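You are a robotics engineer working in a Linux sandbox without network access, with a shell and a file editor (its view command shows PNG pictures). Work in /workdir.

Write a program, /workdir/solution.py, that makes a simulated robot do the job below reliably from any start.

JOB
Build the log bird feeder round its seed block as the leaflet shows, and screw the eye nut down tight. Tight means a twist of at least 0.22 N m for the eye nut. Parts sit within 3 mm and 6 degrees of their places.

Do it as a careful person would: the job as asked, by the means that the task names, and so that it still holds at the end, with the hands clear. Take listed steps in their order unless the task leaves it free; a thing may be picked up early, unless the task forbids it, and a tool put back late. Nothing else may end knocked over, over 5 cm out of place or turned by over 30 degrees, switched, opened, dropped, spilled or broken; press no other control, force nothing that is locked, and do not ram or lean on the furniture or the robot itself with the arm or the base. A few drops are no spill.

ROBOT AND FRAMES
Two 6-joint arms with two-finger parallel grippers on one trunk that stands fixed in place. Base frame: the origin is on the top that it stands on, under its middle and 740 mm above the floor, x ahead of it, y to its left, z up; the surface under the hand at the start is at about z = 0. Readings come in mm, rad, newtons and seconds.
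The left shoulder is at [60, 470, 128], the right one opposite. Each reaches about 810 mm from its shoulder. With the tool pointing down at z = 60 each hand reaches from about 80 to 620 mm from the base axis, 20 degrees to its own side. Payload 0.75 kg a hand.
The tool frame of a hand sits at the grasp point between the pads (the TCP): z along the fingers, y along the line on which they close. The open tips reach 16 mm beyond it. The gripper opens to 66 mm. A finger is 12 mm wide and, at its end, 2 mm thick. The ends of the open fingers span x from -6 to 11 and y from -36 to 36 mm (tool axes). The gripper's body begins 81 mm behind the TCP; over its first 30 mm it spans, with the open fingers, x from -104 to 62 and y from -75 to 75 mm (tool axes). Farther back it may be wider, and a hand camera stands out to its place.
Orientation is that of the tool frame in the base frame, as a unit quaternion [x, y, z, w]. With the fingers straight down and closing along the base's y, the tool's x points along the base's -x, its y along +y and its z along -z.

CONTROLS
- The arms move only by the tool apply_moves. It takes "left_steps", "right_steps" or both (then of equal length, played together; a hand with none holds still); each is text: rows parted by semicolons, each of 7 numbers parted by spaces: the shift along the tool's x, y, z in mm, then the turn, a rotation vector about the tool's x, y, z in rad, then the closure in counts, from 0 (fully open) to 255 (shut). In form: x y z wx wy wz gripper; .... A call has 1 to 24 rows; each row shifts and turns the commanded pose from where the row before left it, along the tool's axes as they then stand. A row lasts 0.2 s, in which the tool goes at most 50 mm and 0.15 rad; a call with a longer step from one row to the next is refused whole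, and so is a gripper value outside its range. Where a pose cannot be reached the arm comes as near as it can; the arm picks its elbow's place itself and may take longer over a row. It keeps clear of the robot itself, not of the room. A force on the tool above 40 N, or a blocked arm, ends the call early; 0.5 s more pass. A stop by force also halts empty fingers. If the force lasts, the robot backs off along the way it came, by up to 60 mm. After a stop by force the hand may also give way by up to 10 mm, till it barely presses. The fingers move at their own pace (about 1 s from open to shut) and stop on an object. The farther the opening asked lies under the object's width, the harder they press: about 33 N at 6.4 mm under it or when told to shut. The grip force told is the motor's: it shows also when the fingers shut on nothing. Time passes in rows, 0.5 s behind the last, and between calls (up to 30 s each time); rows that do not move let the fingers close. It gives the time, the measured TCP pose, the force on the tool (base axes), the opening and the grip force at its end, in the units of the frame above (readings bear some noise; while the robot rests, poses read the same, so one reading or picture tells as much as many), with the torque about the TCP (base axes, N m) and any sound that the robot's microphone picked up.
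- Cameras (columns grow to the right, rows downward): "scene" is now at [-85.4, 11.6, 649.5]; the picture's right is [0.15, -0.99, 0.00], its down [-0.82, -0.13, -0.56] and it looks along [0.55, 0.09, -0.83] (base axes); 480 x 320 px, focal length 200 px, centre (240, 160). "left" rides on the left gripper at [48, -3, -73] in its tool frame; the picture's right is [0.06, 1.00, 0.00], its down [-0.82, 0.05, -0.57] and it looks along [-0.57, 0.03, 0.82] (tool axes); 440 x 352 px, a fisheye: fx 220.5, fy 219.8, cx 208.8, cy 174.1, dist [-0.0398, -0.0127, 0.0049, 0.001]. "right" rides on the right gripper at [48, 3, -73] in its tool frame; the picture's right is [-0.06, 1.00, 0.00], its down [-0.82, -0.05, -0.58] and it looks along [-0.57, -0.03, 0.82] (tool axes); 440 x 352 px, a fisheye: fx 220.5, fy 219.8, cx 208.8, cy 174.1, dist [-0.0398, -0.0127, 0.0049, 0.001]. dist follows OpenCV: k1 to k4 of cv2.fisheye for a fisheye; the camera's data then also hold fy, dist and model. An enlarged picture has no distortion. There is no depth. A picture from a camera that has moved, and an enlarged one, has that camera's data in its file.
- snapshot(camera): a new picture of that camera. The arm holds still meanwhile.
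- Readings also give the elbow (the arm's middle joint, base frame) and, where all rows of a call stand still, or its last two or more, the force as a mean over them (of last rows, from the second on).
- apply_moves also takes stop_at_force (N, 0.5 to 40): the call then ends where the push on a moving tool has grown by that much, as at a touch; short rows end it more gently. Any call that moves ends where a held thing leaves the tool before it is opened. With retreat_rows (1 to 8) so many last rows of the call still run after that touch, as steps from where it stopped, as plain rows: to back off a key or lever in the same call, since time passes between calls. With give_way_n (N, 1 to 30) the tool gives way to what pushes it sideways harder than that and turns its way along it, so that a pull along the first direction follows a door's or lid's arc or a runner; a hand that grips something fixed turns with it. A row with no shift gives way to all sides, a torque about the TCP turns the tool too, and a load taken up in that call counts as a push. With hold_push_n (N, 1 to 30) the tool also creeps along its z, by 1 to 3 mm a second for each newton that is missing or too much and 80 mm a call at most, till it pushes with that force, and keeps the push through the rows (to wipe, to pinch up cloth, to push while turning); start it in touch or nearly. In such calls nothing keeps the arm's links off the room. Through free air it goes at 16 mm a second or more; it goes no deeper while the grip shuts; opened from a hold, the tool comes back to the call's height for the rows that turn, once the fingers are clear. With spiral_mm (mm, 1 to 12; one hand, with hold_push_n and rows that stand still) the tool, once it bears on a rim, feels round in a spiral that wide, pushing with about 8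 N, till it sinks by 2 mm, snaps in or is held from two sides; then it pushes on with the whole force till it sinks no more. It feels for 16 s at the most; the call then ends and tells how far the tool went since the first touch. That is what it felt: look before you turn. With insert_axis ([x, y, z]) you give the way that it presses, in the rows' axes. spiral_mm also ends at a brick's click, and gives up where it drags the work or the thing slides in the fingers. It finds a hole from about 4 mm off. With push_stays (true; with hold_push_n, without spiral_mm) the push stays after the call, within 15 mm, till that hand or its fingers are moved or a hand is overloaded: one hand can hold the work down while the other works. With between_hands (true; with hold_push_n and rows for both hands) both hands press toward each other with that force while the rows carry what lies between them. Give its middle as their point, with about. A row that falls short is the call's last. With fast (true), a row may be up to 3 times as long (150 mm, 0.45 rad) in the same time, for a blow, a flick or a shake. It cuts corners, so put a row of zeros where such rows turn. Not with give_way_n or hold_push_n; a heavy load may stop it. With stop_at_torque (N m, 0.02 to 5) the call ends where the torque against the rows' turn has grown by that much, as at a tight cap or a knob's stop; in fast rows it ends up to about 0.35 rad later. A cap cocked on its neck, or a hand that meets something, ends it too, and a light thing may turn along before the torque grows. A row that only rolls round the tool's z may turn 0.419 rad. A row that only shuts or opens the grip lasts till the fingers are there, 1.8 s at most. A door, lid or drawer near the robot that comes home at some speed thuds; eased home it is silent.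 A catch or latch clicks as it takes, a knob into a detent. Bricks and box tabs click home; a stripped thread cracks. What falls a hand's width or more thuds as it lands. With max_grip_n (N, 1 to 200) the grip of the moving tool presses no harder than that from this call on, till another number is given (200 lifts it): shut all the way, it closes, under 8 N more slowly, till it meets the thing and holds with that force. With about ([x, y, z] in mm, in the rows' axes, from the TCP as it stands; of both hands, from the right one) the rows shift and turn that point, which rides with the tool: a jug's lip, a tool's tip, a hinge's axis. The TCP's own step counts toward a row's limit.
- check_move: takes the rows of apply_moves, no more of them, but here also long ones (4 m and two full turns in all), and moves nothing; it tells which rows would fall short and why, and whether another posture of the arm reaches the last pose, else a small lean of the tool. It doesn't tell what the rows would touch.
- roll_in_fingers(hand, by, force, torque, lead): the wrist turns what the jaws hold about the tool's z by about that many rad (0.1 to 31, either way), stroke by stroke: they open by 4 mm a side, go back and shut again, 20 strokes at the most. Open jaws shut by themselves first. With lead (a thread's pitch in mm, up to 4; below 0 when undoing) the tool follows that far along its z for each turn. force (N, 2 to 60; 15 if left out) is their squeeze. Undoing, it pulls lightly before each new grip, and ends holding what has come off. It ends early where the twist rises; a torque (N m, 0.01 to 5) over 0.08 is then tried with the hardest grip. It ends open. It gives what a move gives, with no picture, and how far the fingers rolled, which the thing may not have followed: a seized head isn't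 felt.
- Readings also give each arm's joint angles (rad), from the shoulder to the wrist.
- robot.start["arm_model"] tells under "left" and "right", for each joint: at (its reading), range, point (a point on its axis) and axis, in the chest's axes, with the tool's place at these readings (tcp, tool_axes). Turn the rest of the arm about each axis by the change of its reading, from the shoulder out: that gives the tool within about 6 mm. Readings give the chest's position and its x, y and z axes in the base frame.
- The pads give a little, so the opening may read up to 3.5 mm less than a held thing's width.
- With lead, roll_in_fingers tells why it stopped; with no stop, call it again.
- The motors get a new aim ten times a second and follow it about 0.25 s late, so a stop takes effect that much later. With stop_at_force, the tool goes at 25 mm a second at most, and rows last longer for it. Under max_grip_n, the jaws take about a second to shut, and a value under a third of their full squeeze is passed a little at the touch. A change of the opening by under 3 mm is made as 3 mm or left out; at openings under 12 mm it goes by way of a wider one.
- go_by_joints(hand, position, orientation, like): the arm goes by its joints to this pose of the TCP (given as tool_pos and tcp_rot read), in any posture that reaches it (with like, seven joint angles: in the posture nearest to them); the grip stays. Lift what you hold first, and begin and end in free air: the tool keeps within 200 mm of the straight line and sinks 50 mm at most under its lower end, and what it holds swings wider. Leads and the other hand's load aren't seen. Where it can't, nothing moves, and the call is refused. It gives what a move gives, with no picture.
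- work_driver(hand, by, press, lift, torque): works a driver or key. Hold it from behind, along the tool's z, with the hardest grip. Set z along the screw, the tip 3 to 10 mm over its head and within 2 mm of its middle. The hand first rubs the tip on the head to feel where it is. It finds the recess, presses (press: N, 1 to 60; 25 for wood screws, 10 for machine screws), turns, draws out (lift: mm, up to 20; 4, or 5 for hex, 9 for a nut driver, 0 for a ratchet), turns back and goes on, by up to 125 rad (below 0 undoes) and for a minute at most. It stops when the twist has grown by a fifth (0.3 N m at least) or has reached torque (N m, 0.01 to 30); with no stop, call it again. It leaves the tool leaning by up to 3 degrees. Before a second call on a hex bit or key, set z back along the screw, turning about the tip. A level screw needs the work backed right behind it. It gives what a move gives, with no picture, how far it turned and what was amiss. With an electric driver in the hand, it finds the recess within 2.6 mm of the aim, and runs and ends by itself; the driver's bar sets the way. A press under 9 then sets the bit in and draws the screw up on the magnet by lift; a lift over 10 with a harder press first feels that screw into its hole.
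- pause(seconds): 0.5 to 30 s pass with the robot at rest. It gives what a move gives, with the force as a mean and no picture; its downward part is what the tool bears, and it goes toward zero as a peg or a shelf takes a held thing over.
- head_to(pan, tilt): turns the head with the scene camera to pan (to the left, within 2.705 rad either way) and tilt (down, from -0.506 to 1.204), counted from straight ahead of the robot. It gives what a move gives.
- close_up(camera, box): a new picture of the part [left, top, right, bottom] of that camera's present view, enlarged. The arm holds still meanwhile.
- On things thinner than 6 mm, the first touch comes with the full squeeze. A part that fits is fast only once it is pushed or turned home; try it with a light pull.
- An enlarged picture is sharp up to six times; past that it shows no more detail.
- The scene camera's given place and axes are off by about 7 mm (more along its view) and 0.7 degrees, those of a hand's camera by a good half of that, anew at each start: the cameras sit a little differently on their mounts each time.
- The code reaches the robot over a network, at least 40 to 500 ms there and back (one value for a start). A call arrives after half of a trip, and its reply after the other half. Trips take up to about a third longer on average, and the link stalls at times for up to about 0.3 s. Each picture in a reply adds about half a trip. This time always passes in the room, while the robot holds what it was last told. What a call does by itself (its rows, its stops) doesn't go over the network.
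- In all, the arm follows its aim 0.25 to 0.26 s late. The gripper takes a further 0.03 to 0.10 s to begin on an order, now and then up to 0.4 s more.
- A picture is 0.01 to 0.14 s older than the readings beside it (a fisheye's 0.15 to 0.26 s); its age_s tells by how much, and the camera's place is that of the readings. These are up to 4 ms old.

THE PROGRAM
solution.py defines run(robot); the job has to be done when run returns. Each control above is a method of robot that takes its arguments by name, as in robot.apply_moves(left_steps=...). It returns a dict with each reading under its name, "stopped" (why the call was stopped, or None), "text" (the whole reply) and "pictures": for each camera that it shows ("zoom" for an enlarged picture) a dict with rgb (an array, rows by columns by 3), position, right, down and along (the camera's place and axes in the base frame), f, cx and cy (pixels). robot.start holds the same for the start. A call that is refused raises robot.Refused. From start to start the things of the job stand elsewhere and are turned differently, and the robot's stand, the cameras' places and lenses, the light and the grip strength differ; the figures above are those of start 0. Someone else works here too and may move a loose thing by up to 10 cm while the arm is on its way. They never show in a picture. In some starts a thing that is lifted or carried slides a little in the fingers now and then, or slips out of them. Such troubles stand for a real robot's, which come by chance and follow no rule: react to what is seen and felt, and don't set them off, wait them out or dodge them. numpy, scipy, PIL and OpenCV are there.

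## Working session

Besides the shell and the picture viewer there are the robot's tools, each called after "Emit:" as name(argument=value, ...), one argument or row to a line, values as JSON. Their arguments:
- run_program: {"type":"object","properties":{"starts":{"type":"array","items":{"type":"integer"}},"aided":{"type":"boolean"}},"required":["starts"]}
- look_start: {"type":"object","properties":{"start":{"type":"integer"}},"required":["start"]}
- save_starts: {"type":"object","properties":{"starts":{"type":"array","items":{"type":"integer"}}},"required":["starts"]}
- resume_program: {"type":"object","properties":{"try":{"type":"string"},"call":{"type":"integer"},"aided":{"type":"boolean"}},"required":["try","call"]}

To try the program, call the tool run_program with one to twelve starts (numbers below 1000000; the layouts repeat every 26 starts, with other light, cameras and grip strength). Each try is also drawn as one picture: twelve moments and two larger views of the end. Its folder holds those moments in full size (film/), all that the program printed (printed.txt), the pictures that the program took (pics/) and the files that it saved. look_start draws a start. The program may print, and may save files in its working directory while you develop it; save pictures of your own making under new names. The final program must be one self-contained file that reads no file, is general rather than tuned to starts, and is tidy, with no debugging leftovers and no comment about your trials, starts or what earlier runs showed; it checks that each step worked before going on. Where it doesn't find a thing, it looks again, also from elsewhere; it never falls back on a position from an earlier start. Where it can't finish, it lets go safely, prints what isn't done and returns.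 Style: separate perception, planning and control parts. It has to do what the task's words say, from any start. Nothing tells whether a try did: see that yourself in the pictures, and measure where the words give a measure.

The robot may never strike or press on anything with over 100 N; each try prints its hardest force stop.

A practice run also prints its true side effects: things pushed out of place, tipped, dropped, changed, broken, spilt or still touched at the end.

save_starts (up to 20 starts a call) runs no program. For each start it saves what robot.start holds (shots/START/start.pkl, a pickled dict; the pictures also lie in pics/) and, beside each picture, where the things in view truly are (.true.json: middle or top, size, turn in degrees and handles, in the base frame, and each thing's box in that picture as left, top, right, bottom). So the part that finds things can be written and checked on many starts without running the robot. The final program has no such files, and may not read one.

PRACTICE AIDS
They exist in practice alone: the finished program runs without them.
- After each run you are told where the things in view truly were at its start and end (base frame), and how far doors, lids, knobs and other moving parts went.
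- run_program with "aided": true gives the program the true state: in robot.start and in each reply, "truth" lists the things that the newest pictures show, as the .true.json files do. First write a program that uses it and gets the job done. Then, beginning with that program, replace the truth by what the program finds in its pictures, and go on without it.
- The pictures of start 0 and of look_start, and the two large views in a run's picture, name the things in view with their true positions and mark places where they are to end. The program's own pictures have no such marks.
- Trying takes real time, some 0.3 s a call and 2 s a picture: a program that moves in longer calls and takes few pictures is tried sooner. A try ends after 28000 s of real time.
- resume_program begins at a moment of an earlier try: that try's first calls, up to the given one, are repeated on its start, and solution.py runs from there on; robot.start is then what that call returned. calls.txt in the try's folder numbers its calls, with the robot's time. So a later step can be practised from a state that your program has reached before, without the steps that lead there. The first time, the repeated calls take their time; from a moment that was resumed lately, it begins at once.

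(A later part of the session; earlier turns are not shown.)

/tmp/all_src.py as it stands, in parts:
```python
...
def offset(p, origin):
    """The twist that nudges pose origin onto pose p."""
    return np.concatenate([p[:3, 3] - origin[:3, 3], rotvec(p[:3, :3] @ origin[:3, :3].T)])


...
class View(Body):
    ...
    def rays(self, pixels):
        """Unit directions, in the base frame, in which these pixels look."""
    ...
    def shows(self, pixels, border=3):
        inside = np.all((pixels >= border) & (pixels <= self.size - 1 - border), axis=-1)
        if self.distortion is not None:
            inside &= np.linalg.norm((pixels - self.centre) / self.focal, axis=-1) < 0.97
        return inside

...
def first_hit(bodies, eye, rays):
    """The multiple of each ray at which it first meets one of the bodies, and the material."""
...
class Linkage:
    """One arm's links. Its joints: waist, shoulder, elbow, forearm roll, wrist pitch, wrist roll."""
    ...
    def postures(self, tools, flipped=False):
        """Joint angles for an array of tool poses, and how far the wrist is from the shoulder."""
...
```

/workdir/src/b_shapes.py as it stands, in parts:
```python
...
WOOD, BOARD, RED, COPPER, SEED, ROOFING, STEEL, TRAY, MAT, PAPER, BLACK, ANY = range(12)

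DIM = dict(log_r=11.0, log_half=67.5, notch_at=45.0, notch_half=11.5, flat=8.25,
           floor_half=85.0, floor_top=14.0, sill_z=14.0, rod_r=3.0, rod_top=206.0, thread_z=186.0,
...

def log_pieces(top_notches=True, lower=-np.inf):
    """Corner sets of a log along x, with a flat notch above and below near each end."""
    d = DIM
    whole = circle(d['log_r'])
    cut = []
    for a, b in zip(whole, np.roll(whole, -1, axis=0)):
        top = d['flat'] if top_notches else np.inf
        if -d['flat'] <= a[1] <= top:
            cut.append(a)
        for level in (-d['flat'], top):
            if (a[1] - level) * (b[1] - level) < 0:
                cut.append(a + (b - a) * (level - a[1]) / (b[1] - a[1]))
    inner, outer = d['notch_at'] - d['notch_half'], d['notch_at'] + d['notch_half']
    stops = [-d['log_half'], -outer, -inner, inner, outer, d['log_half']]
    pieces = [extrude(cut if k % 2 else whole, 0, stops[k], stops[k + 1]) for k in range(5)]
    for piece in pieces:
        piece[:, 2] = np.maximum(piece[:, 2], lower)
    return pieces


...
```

View /workdir/m.png

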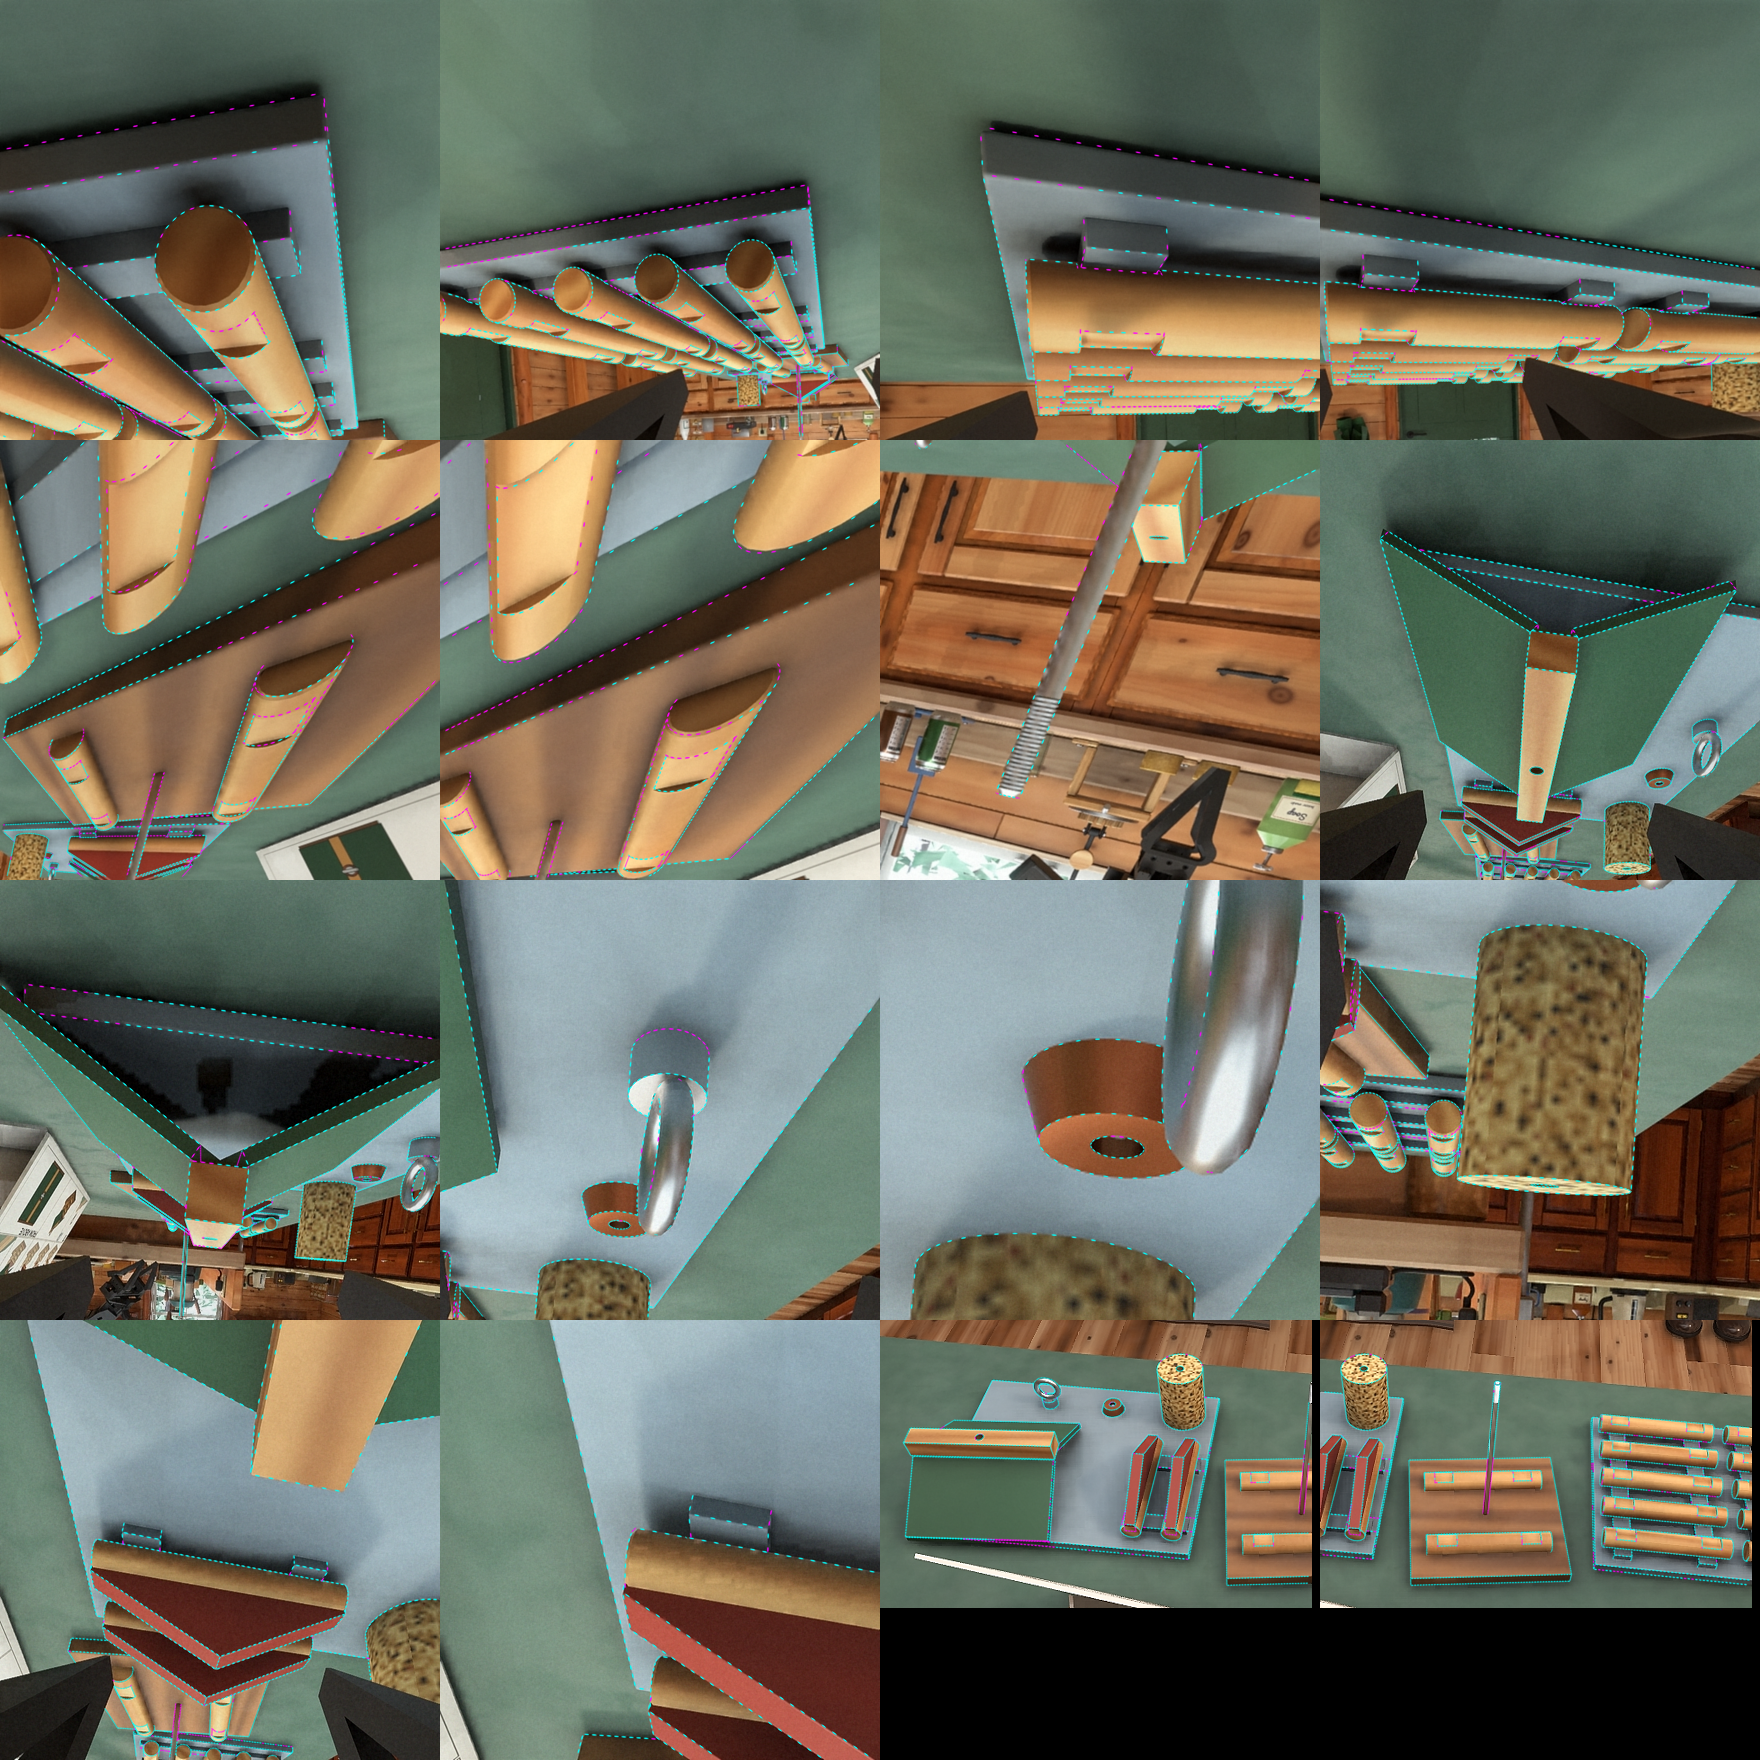

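```bash
cd /workdir && python3 - <<'EOF'
import re
s=open('src/b_shapes.py').read()
a=s.index('DIM = dict(');b=s.index('def log_pieces')
s=s[:a]+'''DIM = dict(log_r=11.0, log_half=67.4, notch_at=45.0, notch_half=10.5, flat=7.8,
           floor_half=85.0, floor_top=14.0, sill_z=19.0, rod_r=2.9, rod_top=205.7, thread_z=186.0,
           seed_r=27.0, seed_half=37.5, seed_bore=4.4,
           gable_t=6.0, gable_half=67.4, gable_eave=11.2, gable_top=50.0,
           ridge_w=11.0, ridge_half=80.0, ridge_h=21.0, roof_half=78.2, roof_w=88.0, roof_drop=72.0, roof_t=6.2,
           roof_z=21.9, roof_hole=4.4,
           collar_r0=14.0, collar_r1=11.0, collar_h=9.0, collar_bore=3.75,
           boss_r=9.0, boss_h=11.0, ring_r=13.3, ring_t=3.5, ring_z=26.0,
           tray_top=10.5, rail_top=17.8, rack_x=115.0, rack_y=150.0, rack_rail_x=105.5, rail_half=9.5,
           tray_x=125.0, tray_y=150.0, tray_rail_x=-45.0, tray_rail_y=-110.0, tray_rail_half=39.5,
           leaf_half=210.0, leaf_back=95.0, leaf_top=265.0, leaf_t=4.0,
           tip_z=16.0, tip_a=-1.7, tip_b=8.4, tip_t=1.55, fa=-17.4, fb=17.4, fi=4.35, fo=21.6)


'''+s[b:]
open('src/b_shapes.py','w').write(s)
EOF
cat > t8.py <<'EOF'
from dimfit import *
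groups,B,heads,table,D=pickle.load(open('groups3.pkl','rb'))
names='WOOD BOARD RED COPPER SEED ROOFING STEEL TRAY MAT PAPER BLACK'.split()
acc={k:[] for k in range(11)}
for v,b,bl in groups:
    uv=np.stack(np.meshgrid(np.arange(0,v.size[0],2),np.arange(0,v.size[1],2)),-1);sh=uv.shape[:2];uv=uv.reshape(-1,2)
    _,m=first_hit(b+[x for x in bl if x.kind!='palm'],v.position,v.rays(uv));m[~v.shows(uv)]=ANY;m=m.reshape(sh)
    L=np.log(v.smooth[::2,::2]+6);ch=np.stack([L[...,0]-L[...,1],L[...,2]-L[...,1],L[...,1]],-1)
    for k in range(11):
        e=cv2.erode((m==k).astype(np.uint8),np.ones((3,3)))>0
        if k!=BLACK and k!=STEEL: e&=cv2.dilate((m==k).astype(np.uint8)^1,np.ones((7,7)))>0
        x=ch[e]
        if len(x): acc[k].append(x[np.random.choice(len(x),min(len(x),300))])
import matplotlib
EOF
python3 -c "import matplotlib" 2>&1; sed -i '$d' t8.py; cat >> t8.py <<'EOF'
ims=[]
for k in range(11):
    if not acc[k]: continue
    x=np.vstack(acc[k]);print(names[k],np.percentile(x,[5,25,50,75,95],axis=0).T.round(2).tolist())
EOF
python3 t8.py
cat > t9.py <<'EOF'
from dev import *
R=pickle.load(open('recs.pkl','rb'))
prev=None
for r in R:
    if r['tag']!='far':
        if prev is not None and r['tag']!='base':
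            print(r['s'],r['h'][0],'%-9s'%r['tag'],'dread',r['T'][:3,3]-prev['T'][:3,3],'dtrue',r['true'][:3,3]-prev['true'][:3,3],'read-cmd',offset(r['T'],r['cmd'])*[1,1,1,57,57,57],'F',np.array(r['F']),'t %.1f'%(r['t']-prev['t']))
    prev=r
EOF
python3 t9.py | awk 'NR<=39 || (NR>117 && NR<=156)'
```

```text
Traceback (most recent call last):
  File "<string>", line 1, in <module>
    import matplotlib
ModuleNotFoundError: No module named 'matplotlib'
WOOD [[0.02, 0.16, 0.26, 0.33, 0.41], [-0.57, -0.49, -0.42, -0.34, -0.23], [4.2, 4.7, 5.1, 5.33, 5.51]]
BOARD [[0.22, 0.25, 0.27, 0.32, 0.39], [-0.47, -0.38, -0.3, -0.27, -0.23], [3.85, 4.56, 4.89, 5.03, 5.24]]
RED [[0.61, 0.71, 0.78, 0.84, 0.91], [-0.3, -0.23, -0.19, -0.16, -0.12], [3.54, 3.86, 4.29, 4.55, 4.78]]
COPPER [[0.31, 0.44, 0.5, 0.55, 0.63], [-0.53, -0.48, -0.43, -0.37, -0.22], [4.05, 4.24, 4.4, 4.56, 5.01]]
SEED [[0.03, 0.14, 0.18, 0.21, 0.27], [-0.57, -0.49, -0.44, -0.39, -0.22], [4.36, 4.62, 4.84, 5.11, 5.47]]
ROOFING [[-0.41, -0.38, -0.34, -0.27, -0.2], [-0.33, -0.27, -0.25, -0.23, -0.18], [4.22, 4.71, 4.87, 4.96, 5.09]]
STEEL [[-0.16, -0.08, -0.01, 0.1, 0.3], [-0.35, -0.14, -0.02, 0.01, 0.06], [4.41, 4.64, 4.77, 5.0, 5.44]]
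TRAY [[-0.15, -0.12, -0.1, -0.06, -0.01], [-0.05, 0.0, 0.03, 0.04, 0.07], [3.81, 4.59, 5.03, 5.22, 5.42]]
MAT [[-0.25, -0.21, -0.19, -0.15, 0.23], [-0.32, -0.17, -0.13, -0.12, -0.1], [4.27, 4.78, 4.96, 5.08, 5.25]]
BLACK [[-0.03, 0.05, 0.09, 0.16, 0.36], [-0.41, -0.2, -0.12, -0.07, -0.01], [3.28, 3.67, 3.88, 4.12, 4.82]]
1 r step0 1   dread [ 0.7  0.9 -0.2] dtrue [0.58 0.95 0.18] read-cmd [ -1.9   -5.2  -11.1   -1.64  -0.01   0.02] F [-11.3  -9.   -2.2] t 1.3
1 r step0 1   dread [0.2 0.1 0.1] dtrue [0.25 0.06 0.15] read-cmd [ -2.7   -5.1  -11.    -1.51  -0.19  -0.02] F [-9.8 -8.  -1.3] t 1.4
1 r step0 1   dread [0.6 0.8 0.3] dtrue [ 0.65  0.56 -0.02] read-cmd [ -3.1   -4.3  -10.7   -1.58  -0.1   -0.  ] F [-11.8  -8.9  -1.6] t 1.4
1 r step0 2   dread [ 1.8 -0.5  0. ] dtrue [ 1.91 -0.28  0.07] read-cmd [ -3.3   -4.8  -10.7   -1.6   -0.12   0.09] F [-11.4  -8.6  -2.3] t 1.4
1 r step0 2   dread [1.9 0.9 0. ] dtrue [ 1.7   0.81 -0.01] read-cmd [ -3.4   -3.9  -10.7   -1.58  -0.1   -0.  ] F [-10.7  -8.6  -3. ] t 1.4
1 r step0 -1  dread [ 0.7 -0.4 -0.1] dtrue [ 0.75 -0.35  0.02] read-cmd [ -1.7   -4.3  -10.8   -1.58  -0.1   -0.  ] F [-11.9  -9.   -1.5] t 1.3
1 r step0 -1  dread [0.1 0.1 0.1] dtrue [0.17 0.08 0.08] read-cmd [ -0.6   -4.2  -10.7   -1.58  -0.1   -0.  ] F [-7.2 -5.6 -0.6] t 1.4
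1 r step0 -1  dread [0.1 0.1 0. ] dtrue [ 0.07  0.11 -0.01] read-cmd [  0.5   -4.1  -10.7   -1.58  -0.1   -0.  ] F [-1.7 -2.1  1.2] t 1.4
1 r step0 -2  dread [-1.1 -0.5 -2. ] dtrue [-0.96 -0.44 -2.16] read-cmd [  1.4   -4.6  -12.7   -1.58  -0.1   -0.  ] F [7.9 4.6 3.4] t 1.4
1 r step0 -2  dread [-1.6  0.9 -1.5] dtrue [-1.93  0.71 -1.67] read-cmd [  1.8   -3.7  -14.2   -1.73   0.06   0.12] F [8.5 5.3 2.9] t 1.4
1 r step0 -2  dread [-2.4  0.3 -2. ] dtrue [-2.13  0.41 -1.77] read-cmd [  1.4   -3.4  -16.2   -1.85   0.29   0.  ] F [9.2 8.3 0.8] t 1.4
1 r step0 -2  dread [-1.3 -0.3 -1.9] dtrue [-1.46 -0.32 -1.99] read-cmd [  2.1   -3.7  -18.1   -1.99   0.49  -0.03] F [12.5  9.1  0.4] t 1.3
1 r step0 4   dread [ 0.4 -0.4  0.2] dtrue [ 0.42 -0.42  0.11] read-cmd [ -1.5   -4.1  -17.9   -1.99   0.49  -0.03] F [-5.2 -3.4 -3.9] t 1.4
1 r step1 1   dread [0.3 0.1 0.9] dtrue [0.46 0.32 1.03] read-cmd [ -1.2   -5.   -17.    -1.91   0.38   0.02] F [-5.8 -4.9 -4.4] t 1.4
1 r step1 1   dread [0.9 1.  2.1] dtrue [1.05 0.76 2.03] read-cmd [ -0.3   -5.   -14.9   -1.78   0.2   -0.01] F [-8.1 -7.3 -3.3] t 1.4
1 r step1 1   dread [0.7 0.4 0.7] dtrue [0.5  0.32 0.89] read-cmd [  0.4   -5.6  -14.2   -1.63   0.17  -0.01] F [-7.9 -6.9 -3.3] t 1.4
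1 r step1 2   dread [-0.9  2.1  1.3] dtrue [-0.78  2.28  1.45] read-cmd [ -0.5   -5.5  -12.9   -1.63   0.03  -0.14] F [-8.8 -8.2 -3.2] t 1.3
1 r step1 2   dread [1.  1.3 1.3] dtrue [0.6  1.26 1.26] read-cmd [  0.5   -6.2  -11.6   -1.58  -0.1   -0.  ] F [-10.5  -9.8  -1.6] t 1.4
1 r step1 -1  dread [0.1 0.2 0.2] dtrue [0.11 0.25 0.15] read-cmd [  0.6   -5.   -11.4   -1.58  -0.1   -0.  ] F [-5.3 -5.8 -0.7] t 1.4
1 r step1 -1  dread [0.  0.1 0. ] dtrue [0.02 0.05 0.02] read-cmd [  0.6   -3.9  -11.4   -1.58  -0.1   -0.  ] F [-4.  -3.5  0.1] t 1.4
1 r step1 -1  dread [ 0.   0.  -0.1] dtrue [ 0.01  0.03 -0.07] read-cmd [  0.6   -2.9  -11.5   -1.58  -0.1   -0.  ] F [-1.5 -0.2  0.5] t 1.4
1 r step1 -2  dread [-0.4 -0.7 -0.6] dtrue [-0.13 -0.71 -0.81] read-cmd [  0.2   -1.6  -12.1   -1.58  -0.1   -0.  ] F [4.6 4.3 1.2] t 1.6
1 r step1 -2  dread [-0.5 -2.  -2.4] dtrue [-0.47 -2.05 -2.44] read-cmd [ -0.3   -1.6  -14.5   -1.79   0.16   0.14] F [8.4 7.7 1.6] t 1.4
1 r step1 -2  dread [ 0.5 -2.1 -1.8] dtrue [ 0.48 -2.37 -1.72] read-cmd [  0.2   -1.7  -16.3   -1.93   0.36   0.11] F [9.9 7.7 0.9] t 1.4
1 r step1 -2  dread [ 0.  -1.2 -0.7] dtrue [ 0.02 -0.79 -0.72] read-cmd [  0.2   -0.9  -17.    -2.     0.45   0.13] F [10.3  9.8  0. ] t 1.3
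1 r step1 4   dread [-0.1 -0.3 -0.1] dtrue [-0.1  -0.25 -0.07] read-cmd [  0.1   -5.2  -17.1   -1.93   0.4   -0.04] F [-2.6 -1.3 -3.8] t 1.4
1 r step2 1   dread [0.1 0.1 0.3] dtrue [0.1  0.01 0.36] read-cmd [  0.2   -5.1  -17.8   -1.93   0.4   -0.04] F [ 1.3  0.3 -2.9] t 1.4
1 r step2 1   dread [-0.1 -0.1  0.2] dtrue [-0.06 -0.07  0.17] read-cmd [  0.1   -5.2  -18.6   -1.9    0.42  -0.13] F [-0.1 -1.1 -4. ] t 1.4
1 r step2 1   dread [-0.4 -0.2  0.1] dtrue [-0.42 -0.21  0.13] read-cmd [ -0.3   -5.4  -19.5   -2.03   0.6   -0.1 ] F [-1.2 -1.3 -4.8] t 1.4
1 r step2 2   dread [0.1 0.1 1.4] dtrue [0.1  0.1  1.55] read-cmd [ -0.2   -5.3  -20.1   -2.09   0.69  -0.08] F [-3.2 -2.  -5.4] t 1.4
1 r step2 2   dread [0.  0.4 1.1] dtrue [-0.05  0.48  1.01] read-cmd [ -0.2   -4.9  -21.    -2.09   0.69  -0.08] F [-0.9 -0.8 -4.4] t 1.4
1 r step2 -1  dread [-0.4  0.2  0.4] dtrue [-0.32  0.17  0.35] read-cmd [ -0.6   -4.7  -19.6   -2.09   0.69  -0.08] F [-0.1  0.3 -3.5] t 1.4
1 r step2 -1  dread [0.  0.1 0.3] dtrue [ 0.08 -0.07  0.34] read-cmd [ -0.6   -4.6  -18.3   -2.09   0.69  -0.08] F [-0.3  0.3 -3.4] t 1.3
1 r step2 -1  dread [0.3 0.2 0.5] dtrue [0.3  0.31 0.51] read-cmd [ -0.3   -4.4  -16.8   -2.05   0.58  -0.01] F [ 3.9  3.6 -0.5] t 1.4
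1 r step2 -2  dread [1.2 0.6 0.8] dtrue [0.91 0.42 0.47] read-cmd [  0.9   -3.8  -14.    -1.87   0.13  -0.04] F [9.3 7.2 1.5] t 1.4
1 r step2 -2  dread [ 0.3  0.2 -0.3] dtrue [ 0.27  0.2  -0.25] read-cmd [  1.2   -3.6  -12.3   -1.72   0.11  -0.03] F [7.9 6.1 1.6] t 1.5
1 r step2 -2  dread [ 0.1  0.1 -0.4] dtrue [ 0.21  0.19 -0.47] read-cmd [  1.3   -3.5  -10.7   -1.57  -0.06  -0.15] F [6.6 4.7 2.6] t 1.3
1 r step2 -2  dread [-0.5 -0.1 -2.2] dtrue [-0.51 -0.23 -1.97] read-cmd [  0.8   -3.6  -10.9   -1.49  -0.04   0.02] F [5.3 5.1 4. ] t 1.4
1 r step2 4   dread [-0.7 -0.5 -0.2] dtrue [-0.73 -0.36 -0.42] read-cmd [  0.1   -4.1  -15.1   -1.61   0.15   0.06] F [ 1.2  1.9 -2.1] t 1.4
27 l step0 1   dread [ 0.8 -1.2 -0.6] dtrue [ 0.27 -1.9  -2.84] read-cmd [-3.1   2.4   1.    0.12  0.52  0.1 ] F [-9.9  7.4 -0.1] t 0.9
27 l step0 1   dread [ 0.9 -0.8  0.3] dtrue [ 1.71 -0.1  -0.1 ] read-cmd [-3.2   1.6   1.3   0.06  0.43  0.12] F [-9.7  7.6 -0.4] t 0.8
27 l step0 1   dread [ 1.  -0.5  0. ] dtrue [ 0.76 -0.54  0.01] read-cmd [-3.2   1.1   1.3   0.06  0.43  0.12] F [-10.7   7.7  -1.1] t 0.8
27 l step0 2   dread [ 1.6 -1.1  0.3] dtrue [ 1.85 -1.23  0.03] read-cmd [-3.6   0.    1.6   0.    0.16  0.11] F [-11.3   8.2  -2.2] t 0.9
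27 l step0 2   dread [ 1.7  0.7 -0.1] dtrue [1.91 0.64 0.13] read-cmd [-3.9   0.7   1.5   0.07  0.25  0.09] F [-10.7   7.1  -1.3] t 0.8
27 l step0 -1  dread [ 0.5 -0.4  0.3] dtrue [ 0.37 -0.41 -0.08] read-cmd [-2.4   0.3   1.8   0.    0.16  0.11] F [-7.8  5.7 -1.9] t 0.8
27 l step0 -1  dread [ 0.  -0.1  0. ] dtrue [ 0.19 -0.01  0.01] read-cmd [-1.4   0.2   1.8   0.    0.16  0.11] F [-4.3  2.4 -0.4] t 0.9
27 l step0 -1  dread [0. 0. 0.] dtrue [-0.23 -0.03 -0.03] read-cmd [-0.4   0.2   1.8  -0.09  0.22  0.09] F [ 3.8 -2.   1.7] t 0.8
27 l step0 -2  dread [-0.1  0.4 -1. ] dtrue [-0.23  0.23 -0.61] read-cmd [ 1.5   0.6   0.8  -0.02  0.32  0.07] F [ 7.4 -4.   3.8] t 0.9
27 l step0 -2  dread [-2.9 -0.3 -4.3] dtrue [-2.26  0.   -4.19] read-cmd [ 0.6   0.3  -3.5   0.21  0.46  0.12] F [10.6 -6.8  0.3] t 0.8
27 l step0 -2  dread [-1.9 -0.2 -2.1] dtrue [-1.84  0.06 -2.5 ] read-cmd [ 0.7   0.1  -5.6   0.42  0.71 -0.02] F [12.5 -8.3 -0.4] t 0.9
27 l step0 -2  dread [-1.9 -0.3 -1.9] dtrue [-2.38 -0.32 -1.43] read-cmd [ 0.8  -0.2  -7.5   0.49  0.8  -0.03] F [13.7 -9.5 -1.1] t 0.8
27 l step0 4   dread [-0.1  0.   0.2] dtrue [ 0.11 -0.21 -0.18] read-cmd [-3.3  -0.2  -7.3   0.49  0.8  -0.03] F [-1.1  1.4 -5.6] t 0.9
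27 l step1 1   dread [0.4 0.7 0.3] dtrue [-0.28  0.2   0.87] read-cmd [-2.9  -0.5  -7.    0.42  0.71 -0.02] F [ 1.8 -1.8 -4.1] t 0.8
27 l step1 1   dread [0.3 0.2 0.2] dtrue [0.45 0.71 0.4 ] read-cmd [-2.6  -1.3  -6.8   0.42  0.71 -0.02] F [ 3.8 -3.8 -3.3] t 0.8
27 l step1 1   dread [1.2 1.1 0.2] dtrue [ 1.55  1.02 -0.48] read-cmd [-1.4  -1.2  -6.6   0.36  0.62 -0.  ] F [ 7.3 -5.4 -3.6] t 0.9
27 l step1 2   dread [ 1.   1.4 -0.2] dtrue [ 0.9   1.17 -0.2 ] read-cmd [-0.4  -1.8  -6.8   0.36  0.62 -0.  ] F [11.9 -9.9 -0.9] t 0.8
27 l step1 2   dread [-0.6  1.9 -0.6] dtrue [-0.75  1.75 -0.64] read-cmd [-1.   -1.9  -7.4   0.42  0.71 -0.02] F [ 13.9 -10.2  -1.2] t 0.9
27 l step1 -1  dread [0.  0.1 0. ] dtrue [-0.    0.47  0.2 ] read-cmd [-1.   -0.8  -7.4   0.42  0.71 -0.02] F [ 7.4 -6.6 -2.1] t 0.8
27 l step1 -1  dread [0.  0.  0.2] dtrue [ 0.18 -0.02  0.01] read-cmd [-1.    0.2  -7.2   0.42  0.71 -0.02] F [ 4.9 -4.  -2. ] t 0.8
27 l step1 -1  dread [ 0.  -0.1  0.2] dtrue [-0.16  0.01  0.23] read-cmd [-1.    1.1  -7.    0.45  0.56  0.02] F [ 0.2 -0.9 -3.9] t 0.9
27 l step1 -2  dread [-0.9 -1.1  0.4] dtrue [-0.79 -0.59  0.53] read-cmd [-1.9   2.   -6.6   0.42  0.75  0.14] F [-3.6  2.1 -5.1] t 0.8
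27 l step1 -2  dread [ 0.2 -1.6  1.8] dtrue [ 0.35 -1.81  1.49] read-cmd [-1.7   2.4  -4.8   0.27  0.55  0.11] F [-5.9  5.4 -3.1] t 0.9
27 l step1 -2  dread [ 0.5 -1.9  2.4] dtrue [ 0.34 -2.1   2.46] read-cmd [-1.2   2.5  -2.4   0.08  0.28  0.16] F [-7.4  6.5 -3.2] t 0.8
27 l step1 -2  dread [-1.2 -2.4  1.3] dtrue [-0.94 -2.14  1.23] read-cmd [-2.4   2.1  -1.1   0.    0.16  0.11] F [-7.9  7.2 -2.6] t 0.8
27 l step1 4   dread [ 0.8  0.7 -0.1] dtrue [0.25 0.07 0.27] read-cmd [-1.6  -1.2  -1.2   0.1   0.06 -0.02] F [ 1.7 -2.6  1.4] t 0.9
27 l step2 1   dread [0.  0.1 0. ] dtrue [0.34 0.47 0.02] read-cmd [-1.6  -1.1  -2.2   0.1   0.06 -0.02] F [-0.3 -1.1 -1.9] t 0.8
27 l step2 1   dread [-0.5  0.2 -0.2] dtrue [-0.7   0.27  0.15] read-cmd [-2.1  -0.9  -3.4   0.1   0.19 -0.15] F [-0.7 -0.4 -2.1] t 0.8
27 l step2 1   dread [-0.2  0.3  0. ] dtrue [-0.13  0.04 -0.19] read-cmd [-2.3  -0.6  -4.4   0.27  0.25 -0.08] F [-0.1 -1.4 -3. ] t 0.9
27 l step2 2   dread [-1.3  0.7 -0.4] dtrue [-0.89  0.6  -0.44] read-cmd [-3.6   0.1  -6.8   0.36  0.71 -0.29] F [-1.8  1.2 -4.9] t 0.8
27 l step2 2   dread [ 0.1 -0.2  1.2] dtrue [-0.6   0.21  1.37] read-cmd [-3.5  -0.1  -7.6   0.4   0.82 -0.21] F [-2.7  1.9 -5.7] t 0.9
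27 l step2 -1  dread [0.1 0.  0.3] dtrue [ 0.4  -0.09 -0.04] read-cmd [-3.4  -0.1  -6.3   0.49  0.76 -0.19] F [-2.1  0.3 -3.7] t 0.9
27 l step2 -1  dread [0.2 0.  0.2] dtrue [ 0.42 -0.07  0.16] read-cmd [-3.2  -0.1  -5.1   0.34  0.73 -0.2 ] F [-1.1  0.4 -4.3] t 0.8
27 l step2 -1  dread [ 0.4 -0.1  0.2] dtrue [-0.01 -0.08  0.48] read-cmd [-2.8  -0.2  -3.9   0.37  0.58 -0.15] F [ 1.2 -2.   0.1] t 0.8
27 l step2 -2  dread [ 0.6 -0.3  0.6] dtrue [ 0.95 -0.5   0.33] read-cmd [-2.2  -0.5  -1.3   0.15  0.33 -0.01] F [ 4.4 -4.5  1.3] t 0.9
27 l step2 -2  dread [ 0.8 -0.5 -0.3] dtrue [ 0.75 -0.22 -0.2 ] read-cmd [-1.4  -1.    0.4   0.12  0.04 -0.11] F [ 5.7 -5.6  3.8] t 0.8
27 l step2 -2  dread [ 0.4 -0.3  0.1] dtrue [ 0.74 -0.45 -0.15] read-cmd [-1.   -1.3   2.5  -0.03 -0.12  0.02] F [ 4.5 -2.8  3.1] t 0.9
27 l step2 -2  dread [ 0.1  0.  -1.2] dtrue [-0.16  0.27 -1.27] read-cmd [-0.9  -1.3   3.3  -0.17 -0.19 -0.15] F [ 3.  -2.8  2.9] t 0.8
27 l step2 4   dread [-0.4  0.2 -0.3] dtrue [-0.11  0.05 -0.07] read-cmd [-1.3  -1.1  -1.   -0.05 -0.01 -0.18] F [ 2.3 -2.6 -0.1] t 0.9
```

```bash
cd /workdir && cat > t9.py <<'EOF'
from dev import *
R=pickle.load(open('recs.pkl','rb'))
st=pickle.load(open('shots/1/start.pkl','rb'))
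L={h:Linkage(st['arm_model'][h],st['chest position']) for h in ('left','right')}
np.set_printoptions(precision=1,suppress=True,linewidth=220,formatter={'float':lambda x:'%6.1f'%x})
prev=None
for r in R:
    qc=L[r['h']].postures(r['cmd'])[0];q=L[r['h']].postures(r['T'])[0]
    if prev is not None:
        print(r['s'],r['h'][0],'%-9s'%r['tag'],'dcmd',1000*(qc-prev[0]),'dq',1000*(q-prev[1]),'cmd-q',1000*(qc-q))
    prev=qc,q
EOF
python3 t9.py | awk 'NR<=40 || (NR>53 && NR<=66)|| (NR>107 && NR<=135)'
```

```text
1 r far       dcmd [  -6.4   28.1  -49.6  387.1    7.9 -995.6] dq [  -9.1   27.8  -26.1  370.9   -8.9 -981.6] cmd-q [  -3.8    1.0  -21.7   33.0    0.9  -23.8]
1 r far       dcmd [  57.3  152.7  -96.9 -138.1 -113.3  517.9] dq [  54.1  153.5  -97.3 -126.1 -110.8  503.1] cmd-q [  -0.6    0.2  -21.3   21.0   -1.7   -9.0]
1 r far       dcmd [  86.0   77.0  -59.3  165.1  158.4 -286.5] dq [  89.7   81.5  -61.7  154.5  146.6 -270.9] cmd-q [  -4.3   -4.3  -18.9   31.6   10.1  -24.6]
1 r far       dcmd [  32.0   10.2  -76.7   42.3 -209.4  582.3] dq [  29.9    9.2  -77.6   40.8 -194.6  571.5] cmd-q [  -2.1   -3.2  -18.0   33.1   -4.8  -13.8]
1 r far       dcmd [ 110.4  263.3 -579.3  -87.5  621.7  332.8] dq [ 110.9  261.7 -565.3  -69.2  598.8  315.6] cmd-q [  -2.6   -1.6  -32.0   14.8   18.1    3.4]
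1 r far       dcmd [ -32.7 -185.2  478.0  264.9 -511.9 -1031.0] dq [ -30.6 -152.9  447.6  250.3 -490.9 -1012.1] cmd-q [  -4.7  -33.9   -1.6   29.3   -2.9  -15.5]
1 r far       dcmd [  -8.1  236.8 -407.7 -131.2  266.5 -337.4] dq [  -8.7  207.2 -383.5 -118.3  253.5 -345.7] cmd-q [  -4.0   -4.3  -25.8   16.4   10.1   -7.3]
1 r far       dcmd [  -3.6 -129.5  -15.5   31.6  218.0  712.0] dq [  -2.9 -103.0  -17.7   30.3  216.8  696.0] cmd-q [  -4.7  -30.9  -23.6   17.7   11.3    8.8]
1 r far       dcmd [ -86.7 -118.2  271.3   77.4  -91.5 -299.7] dq [ -86.7 -120.6  253.9   70.3  -85.6 -276.1] cmd-q [  -4.7  -28.5   -6.2   24.8    5.4  -14.8]
1 r far       dcmd [  25.8 -128.4  283.5 -487.8 -313.8  486.0] dq [  20.1 -128.1  280.8 -475.6 -305.4  475.0] cmd-q [   1.0  -28.8   -3.5   12.6   -3.0   -3.8]
1 r far       dcmd [-265.9 -272.2  348.2  829.9  -38.3 -1336.0] dq [-256.5 -278.1  345.2  811.0  -55.1 -1321.8] cmd-q [  -8.3  -22.9   -0.5   31.5   13.8  -18.1]
1 r far       dcmd [ 178.0  206.8  -38.8 -238.0 -246.3  876.2] dq [ 166.4  185.9  -23.3 -235.6 -231.1  871.5] cmd-q [   3.2   -2.0  -16.0   29.0   -1.5  -13.4]
1 r far       dcmd [-146.8 -122.7  113.9   17.4  -19.1  123.1] dq [-148.6  -98.9  100.1   29.6  -30.1  106.6] cmd-q [   5.0  -25.8   -2.2   16.8    9.5    3.0]
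1 r base      dcmd [ 375.6  308.7 -531.4   90.7  305.0 -751.5] dq [ 382.4  283.5 -505.5   79.6  299.0 -737.0] cmd-q [  -1.7   -0.6  -28.1   27.9   15.4  -11.5]
1 r step0 1   dcmd [  -1.4    2.5   -3.9    0.3    1.8   -1.1] dq [  -0.8    5.2   -7.7    3.1    5.5   -5.8] cmd-q [  -2.4   -3.3  -24.3   25.1   11.7   -6.8]
1 r step0 1   dcmd [  -1.4    2.5   -3.9    0.3    1.8   -1.1] dq [   0.1   -1.3    2.8    0.8   -5.3   -1.3] cmd-q [  -3.9    0.5  -31.1   24.6   18.8   -6.5]
1 r step0 1   dcmd [  -1.4    2.5   -3.9    0.3    1.8   -1.0] dq [   0.4    3.8   -7.5   -1.5    5.4    2.5] cmd-q [  -5.7   -0.7  -27.5   26.4   15.3  -10.0]
1 r step0 2   dcmd [  -2.8    5.1   -7.9    0.6    3.6   -2.1] dq [  -3.5    3.7   -5.9    1.3    3.6   -5.0] cmd-q [  -5.0    0.6  -29.6   25.6   15.3   -7.0]
1 r step0 2   dcmd [  -2.8    5.1   -8.0    0.5    3.6   -2.0] dq [  -1.0    6.3   -9.9   -0.7    3.2    1.9] cmd-q [  -6.7   -0.6  -27.7   26.8   15.7  -11.0]
1 r step0 -1  dcmd [   1.4   -2.5    4.0   -0.3   -1.8    1.0] dq [  -1.7    1.0   -1.3    0.8    0.7   -1.9] cmd-q [  -3.7   -4.2  -22.4   25.8   13.1   -8.1]
1 r step0 -1  dcmd [   1.4   -2.5    4.0   -0.3   -1.8    1.0] dq [   0.0    0.4   -0.9   -0.2    0.5    0.3] cmd-q [  -2.3   -7.1  -17.5   25.7   10.8   -7.4]
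1 r step0 -1  dcmd [   1.4   -2.5    4.0   -0.3   -1.8    1.0] dq [   0.0    0.5   -0.7   -0.1    0.2    0.1] cmd-q [  -1.0  -10.1  -12.8   25.5    8.7   -6.5]
1 r step0 -2  dcmd [   2.8   -5.0    7.9   -0.6   -3.6    2.1] dq [   0.7   -1.7    9.7    1.9   -7.8   -2.5] cmd-q [   1.2  -13.4  -14.6   23.1   12.9   -1.9]
1 r step0 -2  dcmd [   2.8   -5.0    7.8   -0.6   -3.6    2.1] dq [   3.5    1.6    1.5   -1.1    0.3    2.0] cmd-q [   0.5  -20.1   -8.3   23.6    9.0   -1.8]
1 r step0 -2  dcmd [   2.8   -5.0    7.8   -0.6   -3.5    2.2] dq [   4.0   -1.4    8.2   -1.3   -4.1    6.1] cmd-q [  -0.6  -23.6   -8.6   24.3    9.5   -5.6]
1 r step0 -2  dcmd [   2.9   -5.0    7.7   -0.6   -3.5    2.2] dq [   1.3    0.2    5.1   -0.2   -1.5    1.7] cmd-q [   1.0  -28.8   -6.0   23.8    7.5   -5.1]
1 r step0 4   dcmd [  -5.7   10.0  -15.5    1.3    7.1   -4.4] dq [  -1.3   -0.1   -0.6    0.4    1.0   -1.2] cmd-q [  -3.5  -18.8  -20.9   24.6   13.6   -8.3]
1 r step1 1   dcmd [   1.7    2.1   -3.2   -1.2    0.5    2.6] dq [  -0.3   -1.1   -0.8    0.5   -0.2   -1.6] cmd-q [  -1.5  -15.7  -23.3   23.0   14.3   -4.1]
1 r step1 1   dcmd [   1.7    2.1   -3.3   -1.2    0.6    2.6] dq [   0.7    0.1   -6.4   -1.7    2.0    2.6] cmd-q [  -0.4  -13.7  -20.1   23.4   12.8   -4.2]
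1 r step1 1   dcmd [   1.7    2.1   -3.3   -1.2    0.6    2.6] dq [  -1.0    0.9   -3.0    2.7    0.5   -2.1] cmd-q [   2.3  -12.5  -20.4   19.5   12.9    0.5]
1 r step1 2   dcmd [   3.4    4.2   -6.6   -2.4    1.2    5.1] dq [   5.9   -0.5   -3.4   -6.6   -0.5   11.4] cmd-q [  -0.2   -7.8  -23.5   23.7   14.6   -5.8]
1 r step1 2   dcmd [   3.4    4.2   -6.6   -2.4    1.2    5.1] dq [   0.6    3.0   -8.7   -0.9    3.7   -0.5] cmd-q [   2.6   -6.6  -21.4   22.2   12.1   -0.2]
1 r step1 -1  dcmd [  -1.7   -2.1    3.3    1.2   -0.6   -2.6] dq [   0.2    0.5   -1.4   -0.4    0.9    0.6] cmd-q [   0.7   -9.1  -16.7   23.7   10.6   -3.4]
1 r step1 -1  dcmd [  -1.7   -2.1    3.3    1.2   -0.6   -2.6] dq [   0.2    0.2   -0.3   -0.1    0.1    0.3] cmd-q [  -1.1  -11.5  -13.0   25.1   10.0   -6.2]
1 r step1 -1  dcmd [  -1.7   -2.1    3.3    1.2   -0.6   -2.6] dq [   0.0    0.1    0.2    0.1   -0.3   -0.1] cmd-q [  -2.8  -13.7   -9.9   26.2    9.7   -8.6]
1 r step1 -2  dcmd [  -3.4   -4.2    6.6    2.4   -1.1   -5.1] dq [  -0.6   -1.8    5.0    1.2   -2.8   -2.1] cmd-q [  -5.6  -16.0   -8.4   27.4   11.4  -11.7]
1 r step1 -2  dcmd [  -3.4   -4.2    6.5    2.4   -1.1   -5.2] dq [  -3.1    0.3    6.3    3.0    1.0   -7.0] cmd-q [  -5.9  -20.5   -8.1   26.9    9.3   -9.8]
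1 r step1 -2  dcmd [  -3.4   -4.1    6.4    2.4   -1.1   -5.2] dq [  -4.3    0.8    3.8    2.4    0.9   -4.8] cmd-q [  -5.0  -25.4   -5.5   27.0    7.3  -10.2]
1 r step1 -2  dcmd [  -3.5   -4.1    6.4    2.4   -1.0   -5.2] dq [  -2.2   -0.7    3.1    1.5    0.3   -3.2] cmd-q [  -6.3  -28.8   -2.2   27.9    6.0  -12.2]
1 r step1 4   dcmd [   6.9    8.2  -12.8   -4.9    2.1   10.4] dq [   0.0   -1.9    3.8   -0.0   -4.1    2.0] cmd-q [   0.5  -18.7  -18.8   23.1   12.2   -3.9]
1 l far       dcmd [-363.2 -408.9  404.4 -647.3  132.3 1414.9] dq [-363.4 -431.0  378.4 -635.5  162.6 1412.9] cmd-q [  -0.3    6.2    7.4    8.1  -14.9    1.2]
1 l far       dcmd [ 192.2  -61.3   67.4 -170.0  -59.7 -126.2] dq [ 196.4  -35.4   69.1 -175.5  -60.9 -110.4] cmd-q [  -4.4  -19.6    5.8   13.6  -13.7  -14.5]
1 l far       dcmd [-125.7  356.3 -413.6  313.2  114.1 -441.3] dq [-130.1  334.9 -393.4  310.0   96.1 -452.3] cmd-q [   0.1    1.8  -14.5   16.9    4.3   -3.6]
1 l far       dcmd [  17.9 -207.7  154.8  396.2   28.9 -597.0] dq [  17.3 -180.4  127.6  390.5   34.3 -598.3] cmd-q [   0.6  -25.4   12.7   22.6   -1.1   -2.3]
1 l far       dcmd [  86.3  383.8 -522.0 -191.7  203.0  531.8] dq [  85.2  358.2 -491.9 -176.7  196.3  523.1] cmd-q [   1.8    0.1  -17.4    7.5    5.6    6.4]
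1 l far       dcmd [ 163.1  -91.9  188.0 -139.5 -220.1  -67.6] dq [ 166.9  -56.0  159.3 -142.8 -205.4  -54.7] cmd-q [  -2.0  -35.8   11.4   10.8   -9.0   -6.4]
1 l far       dcmd [  46.3   95.1 -199.1 -199.1   99.1  338.5] dq [  43.3   66.1 -178.5 -196.0   95.4  326.1] cmd-q [   1.0   -6.8   -9.2    7.7   -5.4    6.0]
1 l far       dcmd [-145.8 -177.2  286.9  669.3 -226.7 -767.3] dq [-137.1 -157.3  274.2  643.1 -228.8 -745.2] cmd-q [  -7.8  -26.7    3.5   34.0   -3.3  -16.1]
1 l far       dcmd [  12.3  -27.6  121.7 -101.4  -58.9 -338.5] dq [   6.3  -26.1  121.0  -89.6  -57.8 -337.4] cmd-q [  -1.8  -28.2    4.3   22.2   -4.4  -17.2]
1 l far       dcmd [ -10.9 -156.3  126.4 -187.7   12.8  623.6] dq [  -3.8 -157.6  124.1 -182.0   10.8  610.1] cmd-q [  -8.9  -26.9    6.6   16.5   -2.5   -3.6]
1 l far       dcmd [ -86.0  143.2 -229.7 -241.7  214.8  604.4] dq [ -91.1  112.5 -211.0 -240.1  215.1  601.5] cmd-q [  -3.8    3.8  -12.1   14.9   -2.8   -0.7]
1 l far       dcmd [-186.0  -73.9  269.2  362.5 -147.0 -862.5] dq [-183.5  -47.8  252.4  352.9 -146.3 -847.5] cmd-q [  -6.4  -22.3    4.7   24.5   -3.4  -15.7]
1 l far       dcmd [ 342.2   -9.5  -49.6 -667.7   40.5 1098.1] dq [ 335.6  -10.6  -28.8 -648.0   34.0 1076.8] cmd-q [   0.2  -21.3  -16.1    4.8    3.1    5.5]
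27 r far       dcmd [-279.8 -287.3  298.2 -848.1  -24.8 1459.9] dq [-285.7 -306.9  280.4 -807.2   -7.4 1441.5] cmd-q [   1.6    9.2    6.6  -18.4  -10.7   12.1]
27 r far       dcmd [  -6.4   28.1  -49.6  387.0    7.8 -995.6] dq [  -1.8   28.4  -31.7  369.6   -3.6 -975.6] cmd-q [  -3.0    8.9  -11.2   -1.0    0.7   -7.8]
27 r far       dcmd [  57.3  152.7  -96.9 -138.1 -113.3  517.9] dq [  50.5  155.7  -99.9 -122.7 -103.3  496.4] cmd-q [   3.8    5.9   -8.1  -16.4   -9.3   13.7]
27 r far       dcmd [  86.0   77.0  -59.3  165.1  158.4 -286.5] dq [  89.7   77.9  -60.5  147.1  146.2 -265.6] cmd-q [   0.1    5.0   -6.9    1.6    2.9   -7.3]
27 r far       dcmd [  32.0   10.2  -76.7   42.3 -209.4  582.4] dq [  26.9   10.3  -77.7   52.3 -193.6  560.3] cmd-q [   5.2    4.9   -5.9   -8.4  -12.9   14.8]
27 r far       dcmd [ 110.4  263.3 -579.3  -87.5  621.7  332.7] dq [ 115.4  262.0 -573.5  -88.1  603.9  345.5] cmd-q [   0.2    6.3  -11.7   -7.8    4.9    2.0]
27 r far       dcmd [ -32.7 -185.2  478.0  264.8 -511.9 -1030.9] dq [ -30.2 -156.5  457.4  252.7 -500.2 -1017.2] cmd-q [  -2.2  -22.5    8.9    4.3   -6.8  -11.7]
27 r far       dcmd [  -8.1  236.8 -407.7 -131.1  266.5 -337.5] dq [  -9.4  209.3 -388.9 -123.6  257.6 -346.3] cmd-q [  -0.9    5.0   -9.8   -3.2    2.1   -2.9]
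27 r far       dcmd [  -3.6 -129.5  -15.5   31.6  218.0  712.0] dq [  -3.4 -101.9  -16.7   26.7  216.6  700.2] cmd-q [  -1.2  -22.6   -8.6    1.7    3.5    8.9]
27 r far       dcmd [ -86.7 -118.2  271.3   77.4  -91.5 -299.7] dq [ -89.3 -117.7  253.2   77.1  -80.6 -283.2] cmd-q [   1.5  -23.1    9.5    2.1   -7.5   -7.6]
27 r far       dcmd [  25.8 -128.4  283.5 -487.8 -313.8  486.0] dq [  21.9 -132.7  285.4 -471.3 -317.5  469.2] cmd-q [   5.4  -18.8    7.7  -14.5   -3.7    9.3]
27 r far       dcmd [-265.9 -272.2  348.3  829.9  -38.4 -1336.0] dq [-258.8 -276.4  347.7  810.1  -39.3 -1321.0] cmd-q [  -1.6  -14.6    8.2    5.3   -2.8   -5.7]
27 r far       dcmd [ 178.0  206.8  -38.9 -238.1 -246.3  876.3] dq [ 172.9  185.2  -21.0 -222.5 -241.0  862.4] cmd-q [   3.5    7.0   -9.6  -10.3   -8.1    8.1]
27 r far       dcmd [-146.8 -122.7  113.9   17.4  -19.1  123.0] dq [-148.6  -98.2   95.4   27.8  -21.5  111.7] cmd-q [   5.3  -17.5    8.9  -20.7   -5.7   19.5]
27 r base      dcmd [ 375.6  308.7 -531.4   90.8  305.0 -751.6] dq [ 379.4  284.6 -511.4   65.0  296.5 -729.5] cmd-q [   1.5    6.5  -11.1    5.1    2.7   -2.6]
27 r step0 1   dcmd [  -1.4    2.5   -3.9    0.3    1.8   -1.1] dq [   0.7    1.9   -5.1   -1.1    3.3    0.5] cmd-q [  -0.6    7.2  -10.0    6.5    1.2   -4.2]
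27 r step0 1   dcmd [  -1.4    2.5   -3.9    0.3    1.8   -1.1] dq [  -0.4    4.2   -4.9    0.1    1.3   -1.8] cmd-q [  -1.6    5.5   -8.9    6.6    1.7   -3.5]
27 r step0 1   dcmd [  -1.4    2.5   -3.9    0.3    1.8   -1.0] dq [   0.6    3.4   -6.0   -1.0    2.3    1.8] cmd-q [  -3.6    4.6   -6.8    8.0    1.2   -6.3]
27 r step0 2   dcmd [  -2.8    5.1   -7.9    0.6    3.6   -2.1] dq [  -3.2    3.8   -7.2    0.5    3.8   -0.7] cmd-q [  -3.2    5.9   -7.6    8.1    1.1   -7.7]
27 r step0 2   dcmd [  -2.8    5.1   -8.0    0.5    3.6   -2.0] dq [  -2.5    4.9   -6.3    0.9    2.1   -2.4] cmd-q [  -3.4    6.0   -9.2    7.7    2.6   -7.3]
27 r step0 -1  dcmd [   1.4   -2.5    4.0   -0.3   -1.8    1.0] dq [  -0.1    0.2   -0.6   -0.1    0.5    0.0] cmd-q [  -1.9    3.3   -4.6    7.5    0.3   -6.4]
27 r step0 -1  dcmd [   1.4   -2.5    4.0   -0.3   -1.8    1.0] dq [   0.0    0.5   -0.7   -0.1    0.2    0.2] cmd-q [  -0.5    0.3    0.1    7.3   -1.8   -5.5]
27 r step0 -1  dcmd [   1.4   -2.5    4.0   -0.3   -1.8    1.0] dq [   0.0   -0.1   -0.2   -0.1    0.3    0.1] cmd-q [   0.9   -2.1    4.3    7.1   -3.9   -4.6]
27 r step0 -2  dcmd [   2.8   -5.0    7.9   -0.6   -3.6    2.1] dq [  -0.0   -0.1    1.5    0.4   -1.3   -0.7] cmd-q [   3.7   -7.1   10.7    6.1   -6.1   -1.9]
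27 r step0 -2  dcmd [   2.8   -5.0    7.8   -0.6   -3.6    2.1] dq [   2.2    1.2    8.1    1.1   -3.3   -1.8] cmd-q [   4.3  -13.4   10.4    4.5   -6.4    2.1]
27 r step0 -2  dcmd [   2.8   -5.0    7.8   -0.6   -3.5    2.2] dq [   5.1   -1.1    7.5   -1.8   -3.7    5.8] cmd-q [   2.1  -17.2   10.6    5.7   -6.3   -1.5]
27 r step0 -2  dcmd [   2.9   -5.0    7.7   -0.6   -3.5    2.2] dq [   0.8    0.2    6.6   -2.3   -0.9    2.1] cmd-q [   4.1  -22.4   11.8    7.3   -8.9   -1.3]
27 r step0 4   dcmd [  -5.7   10.0  -15.5    1.3    7.1   -4.4] dq [   0.2    0.1   -0.5   -0.2    0.3    0.4] cmd-q [  -1.8  -12.6   -3.2    8.8   -2.1   -6.1]
```

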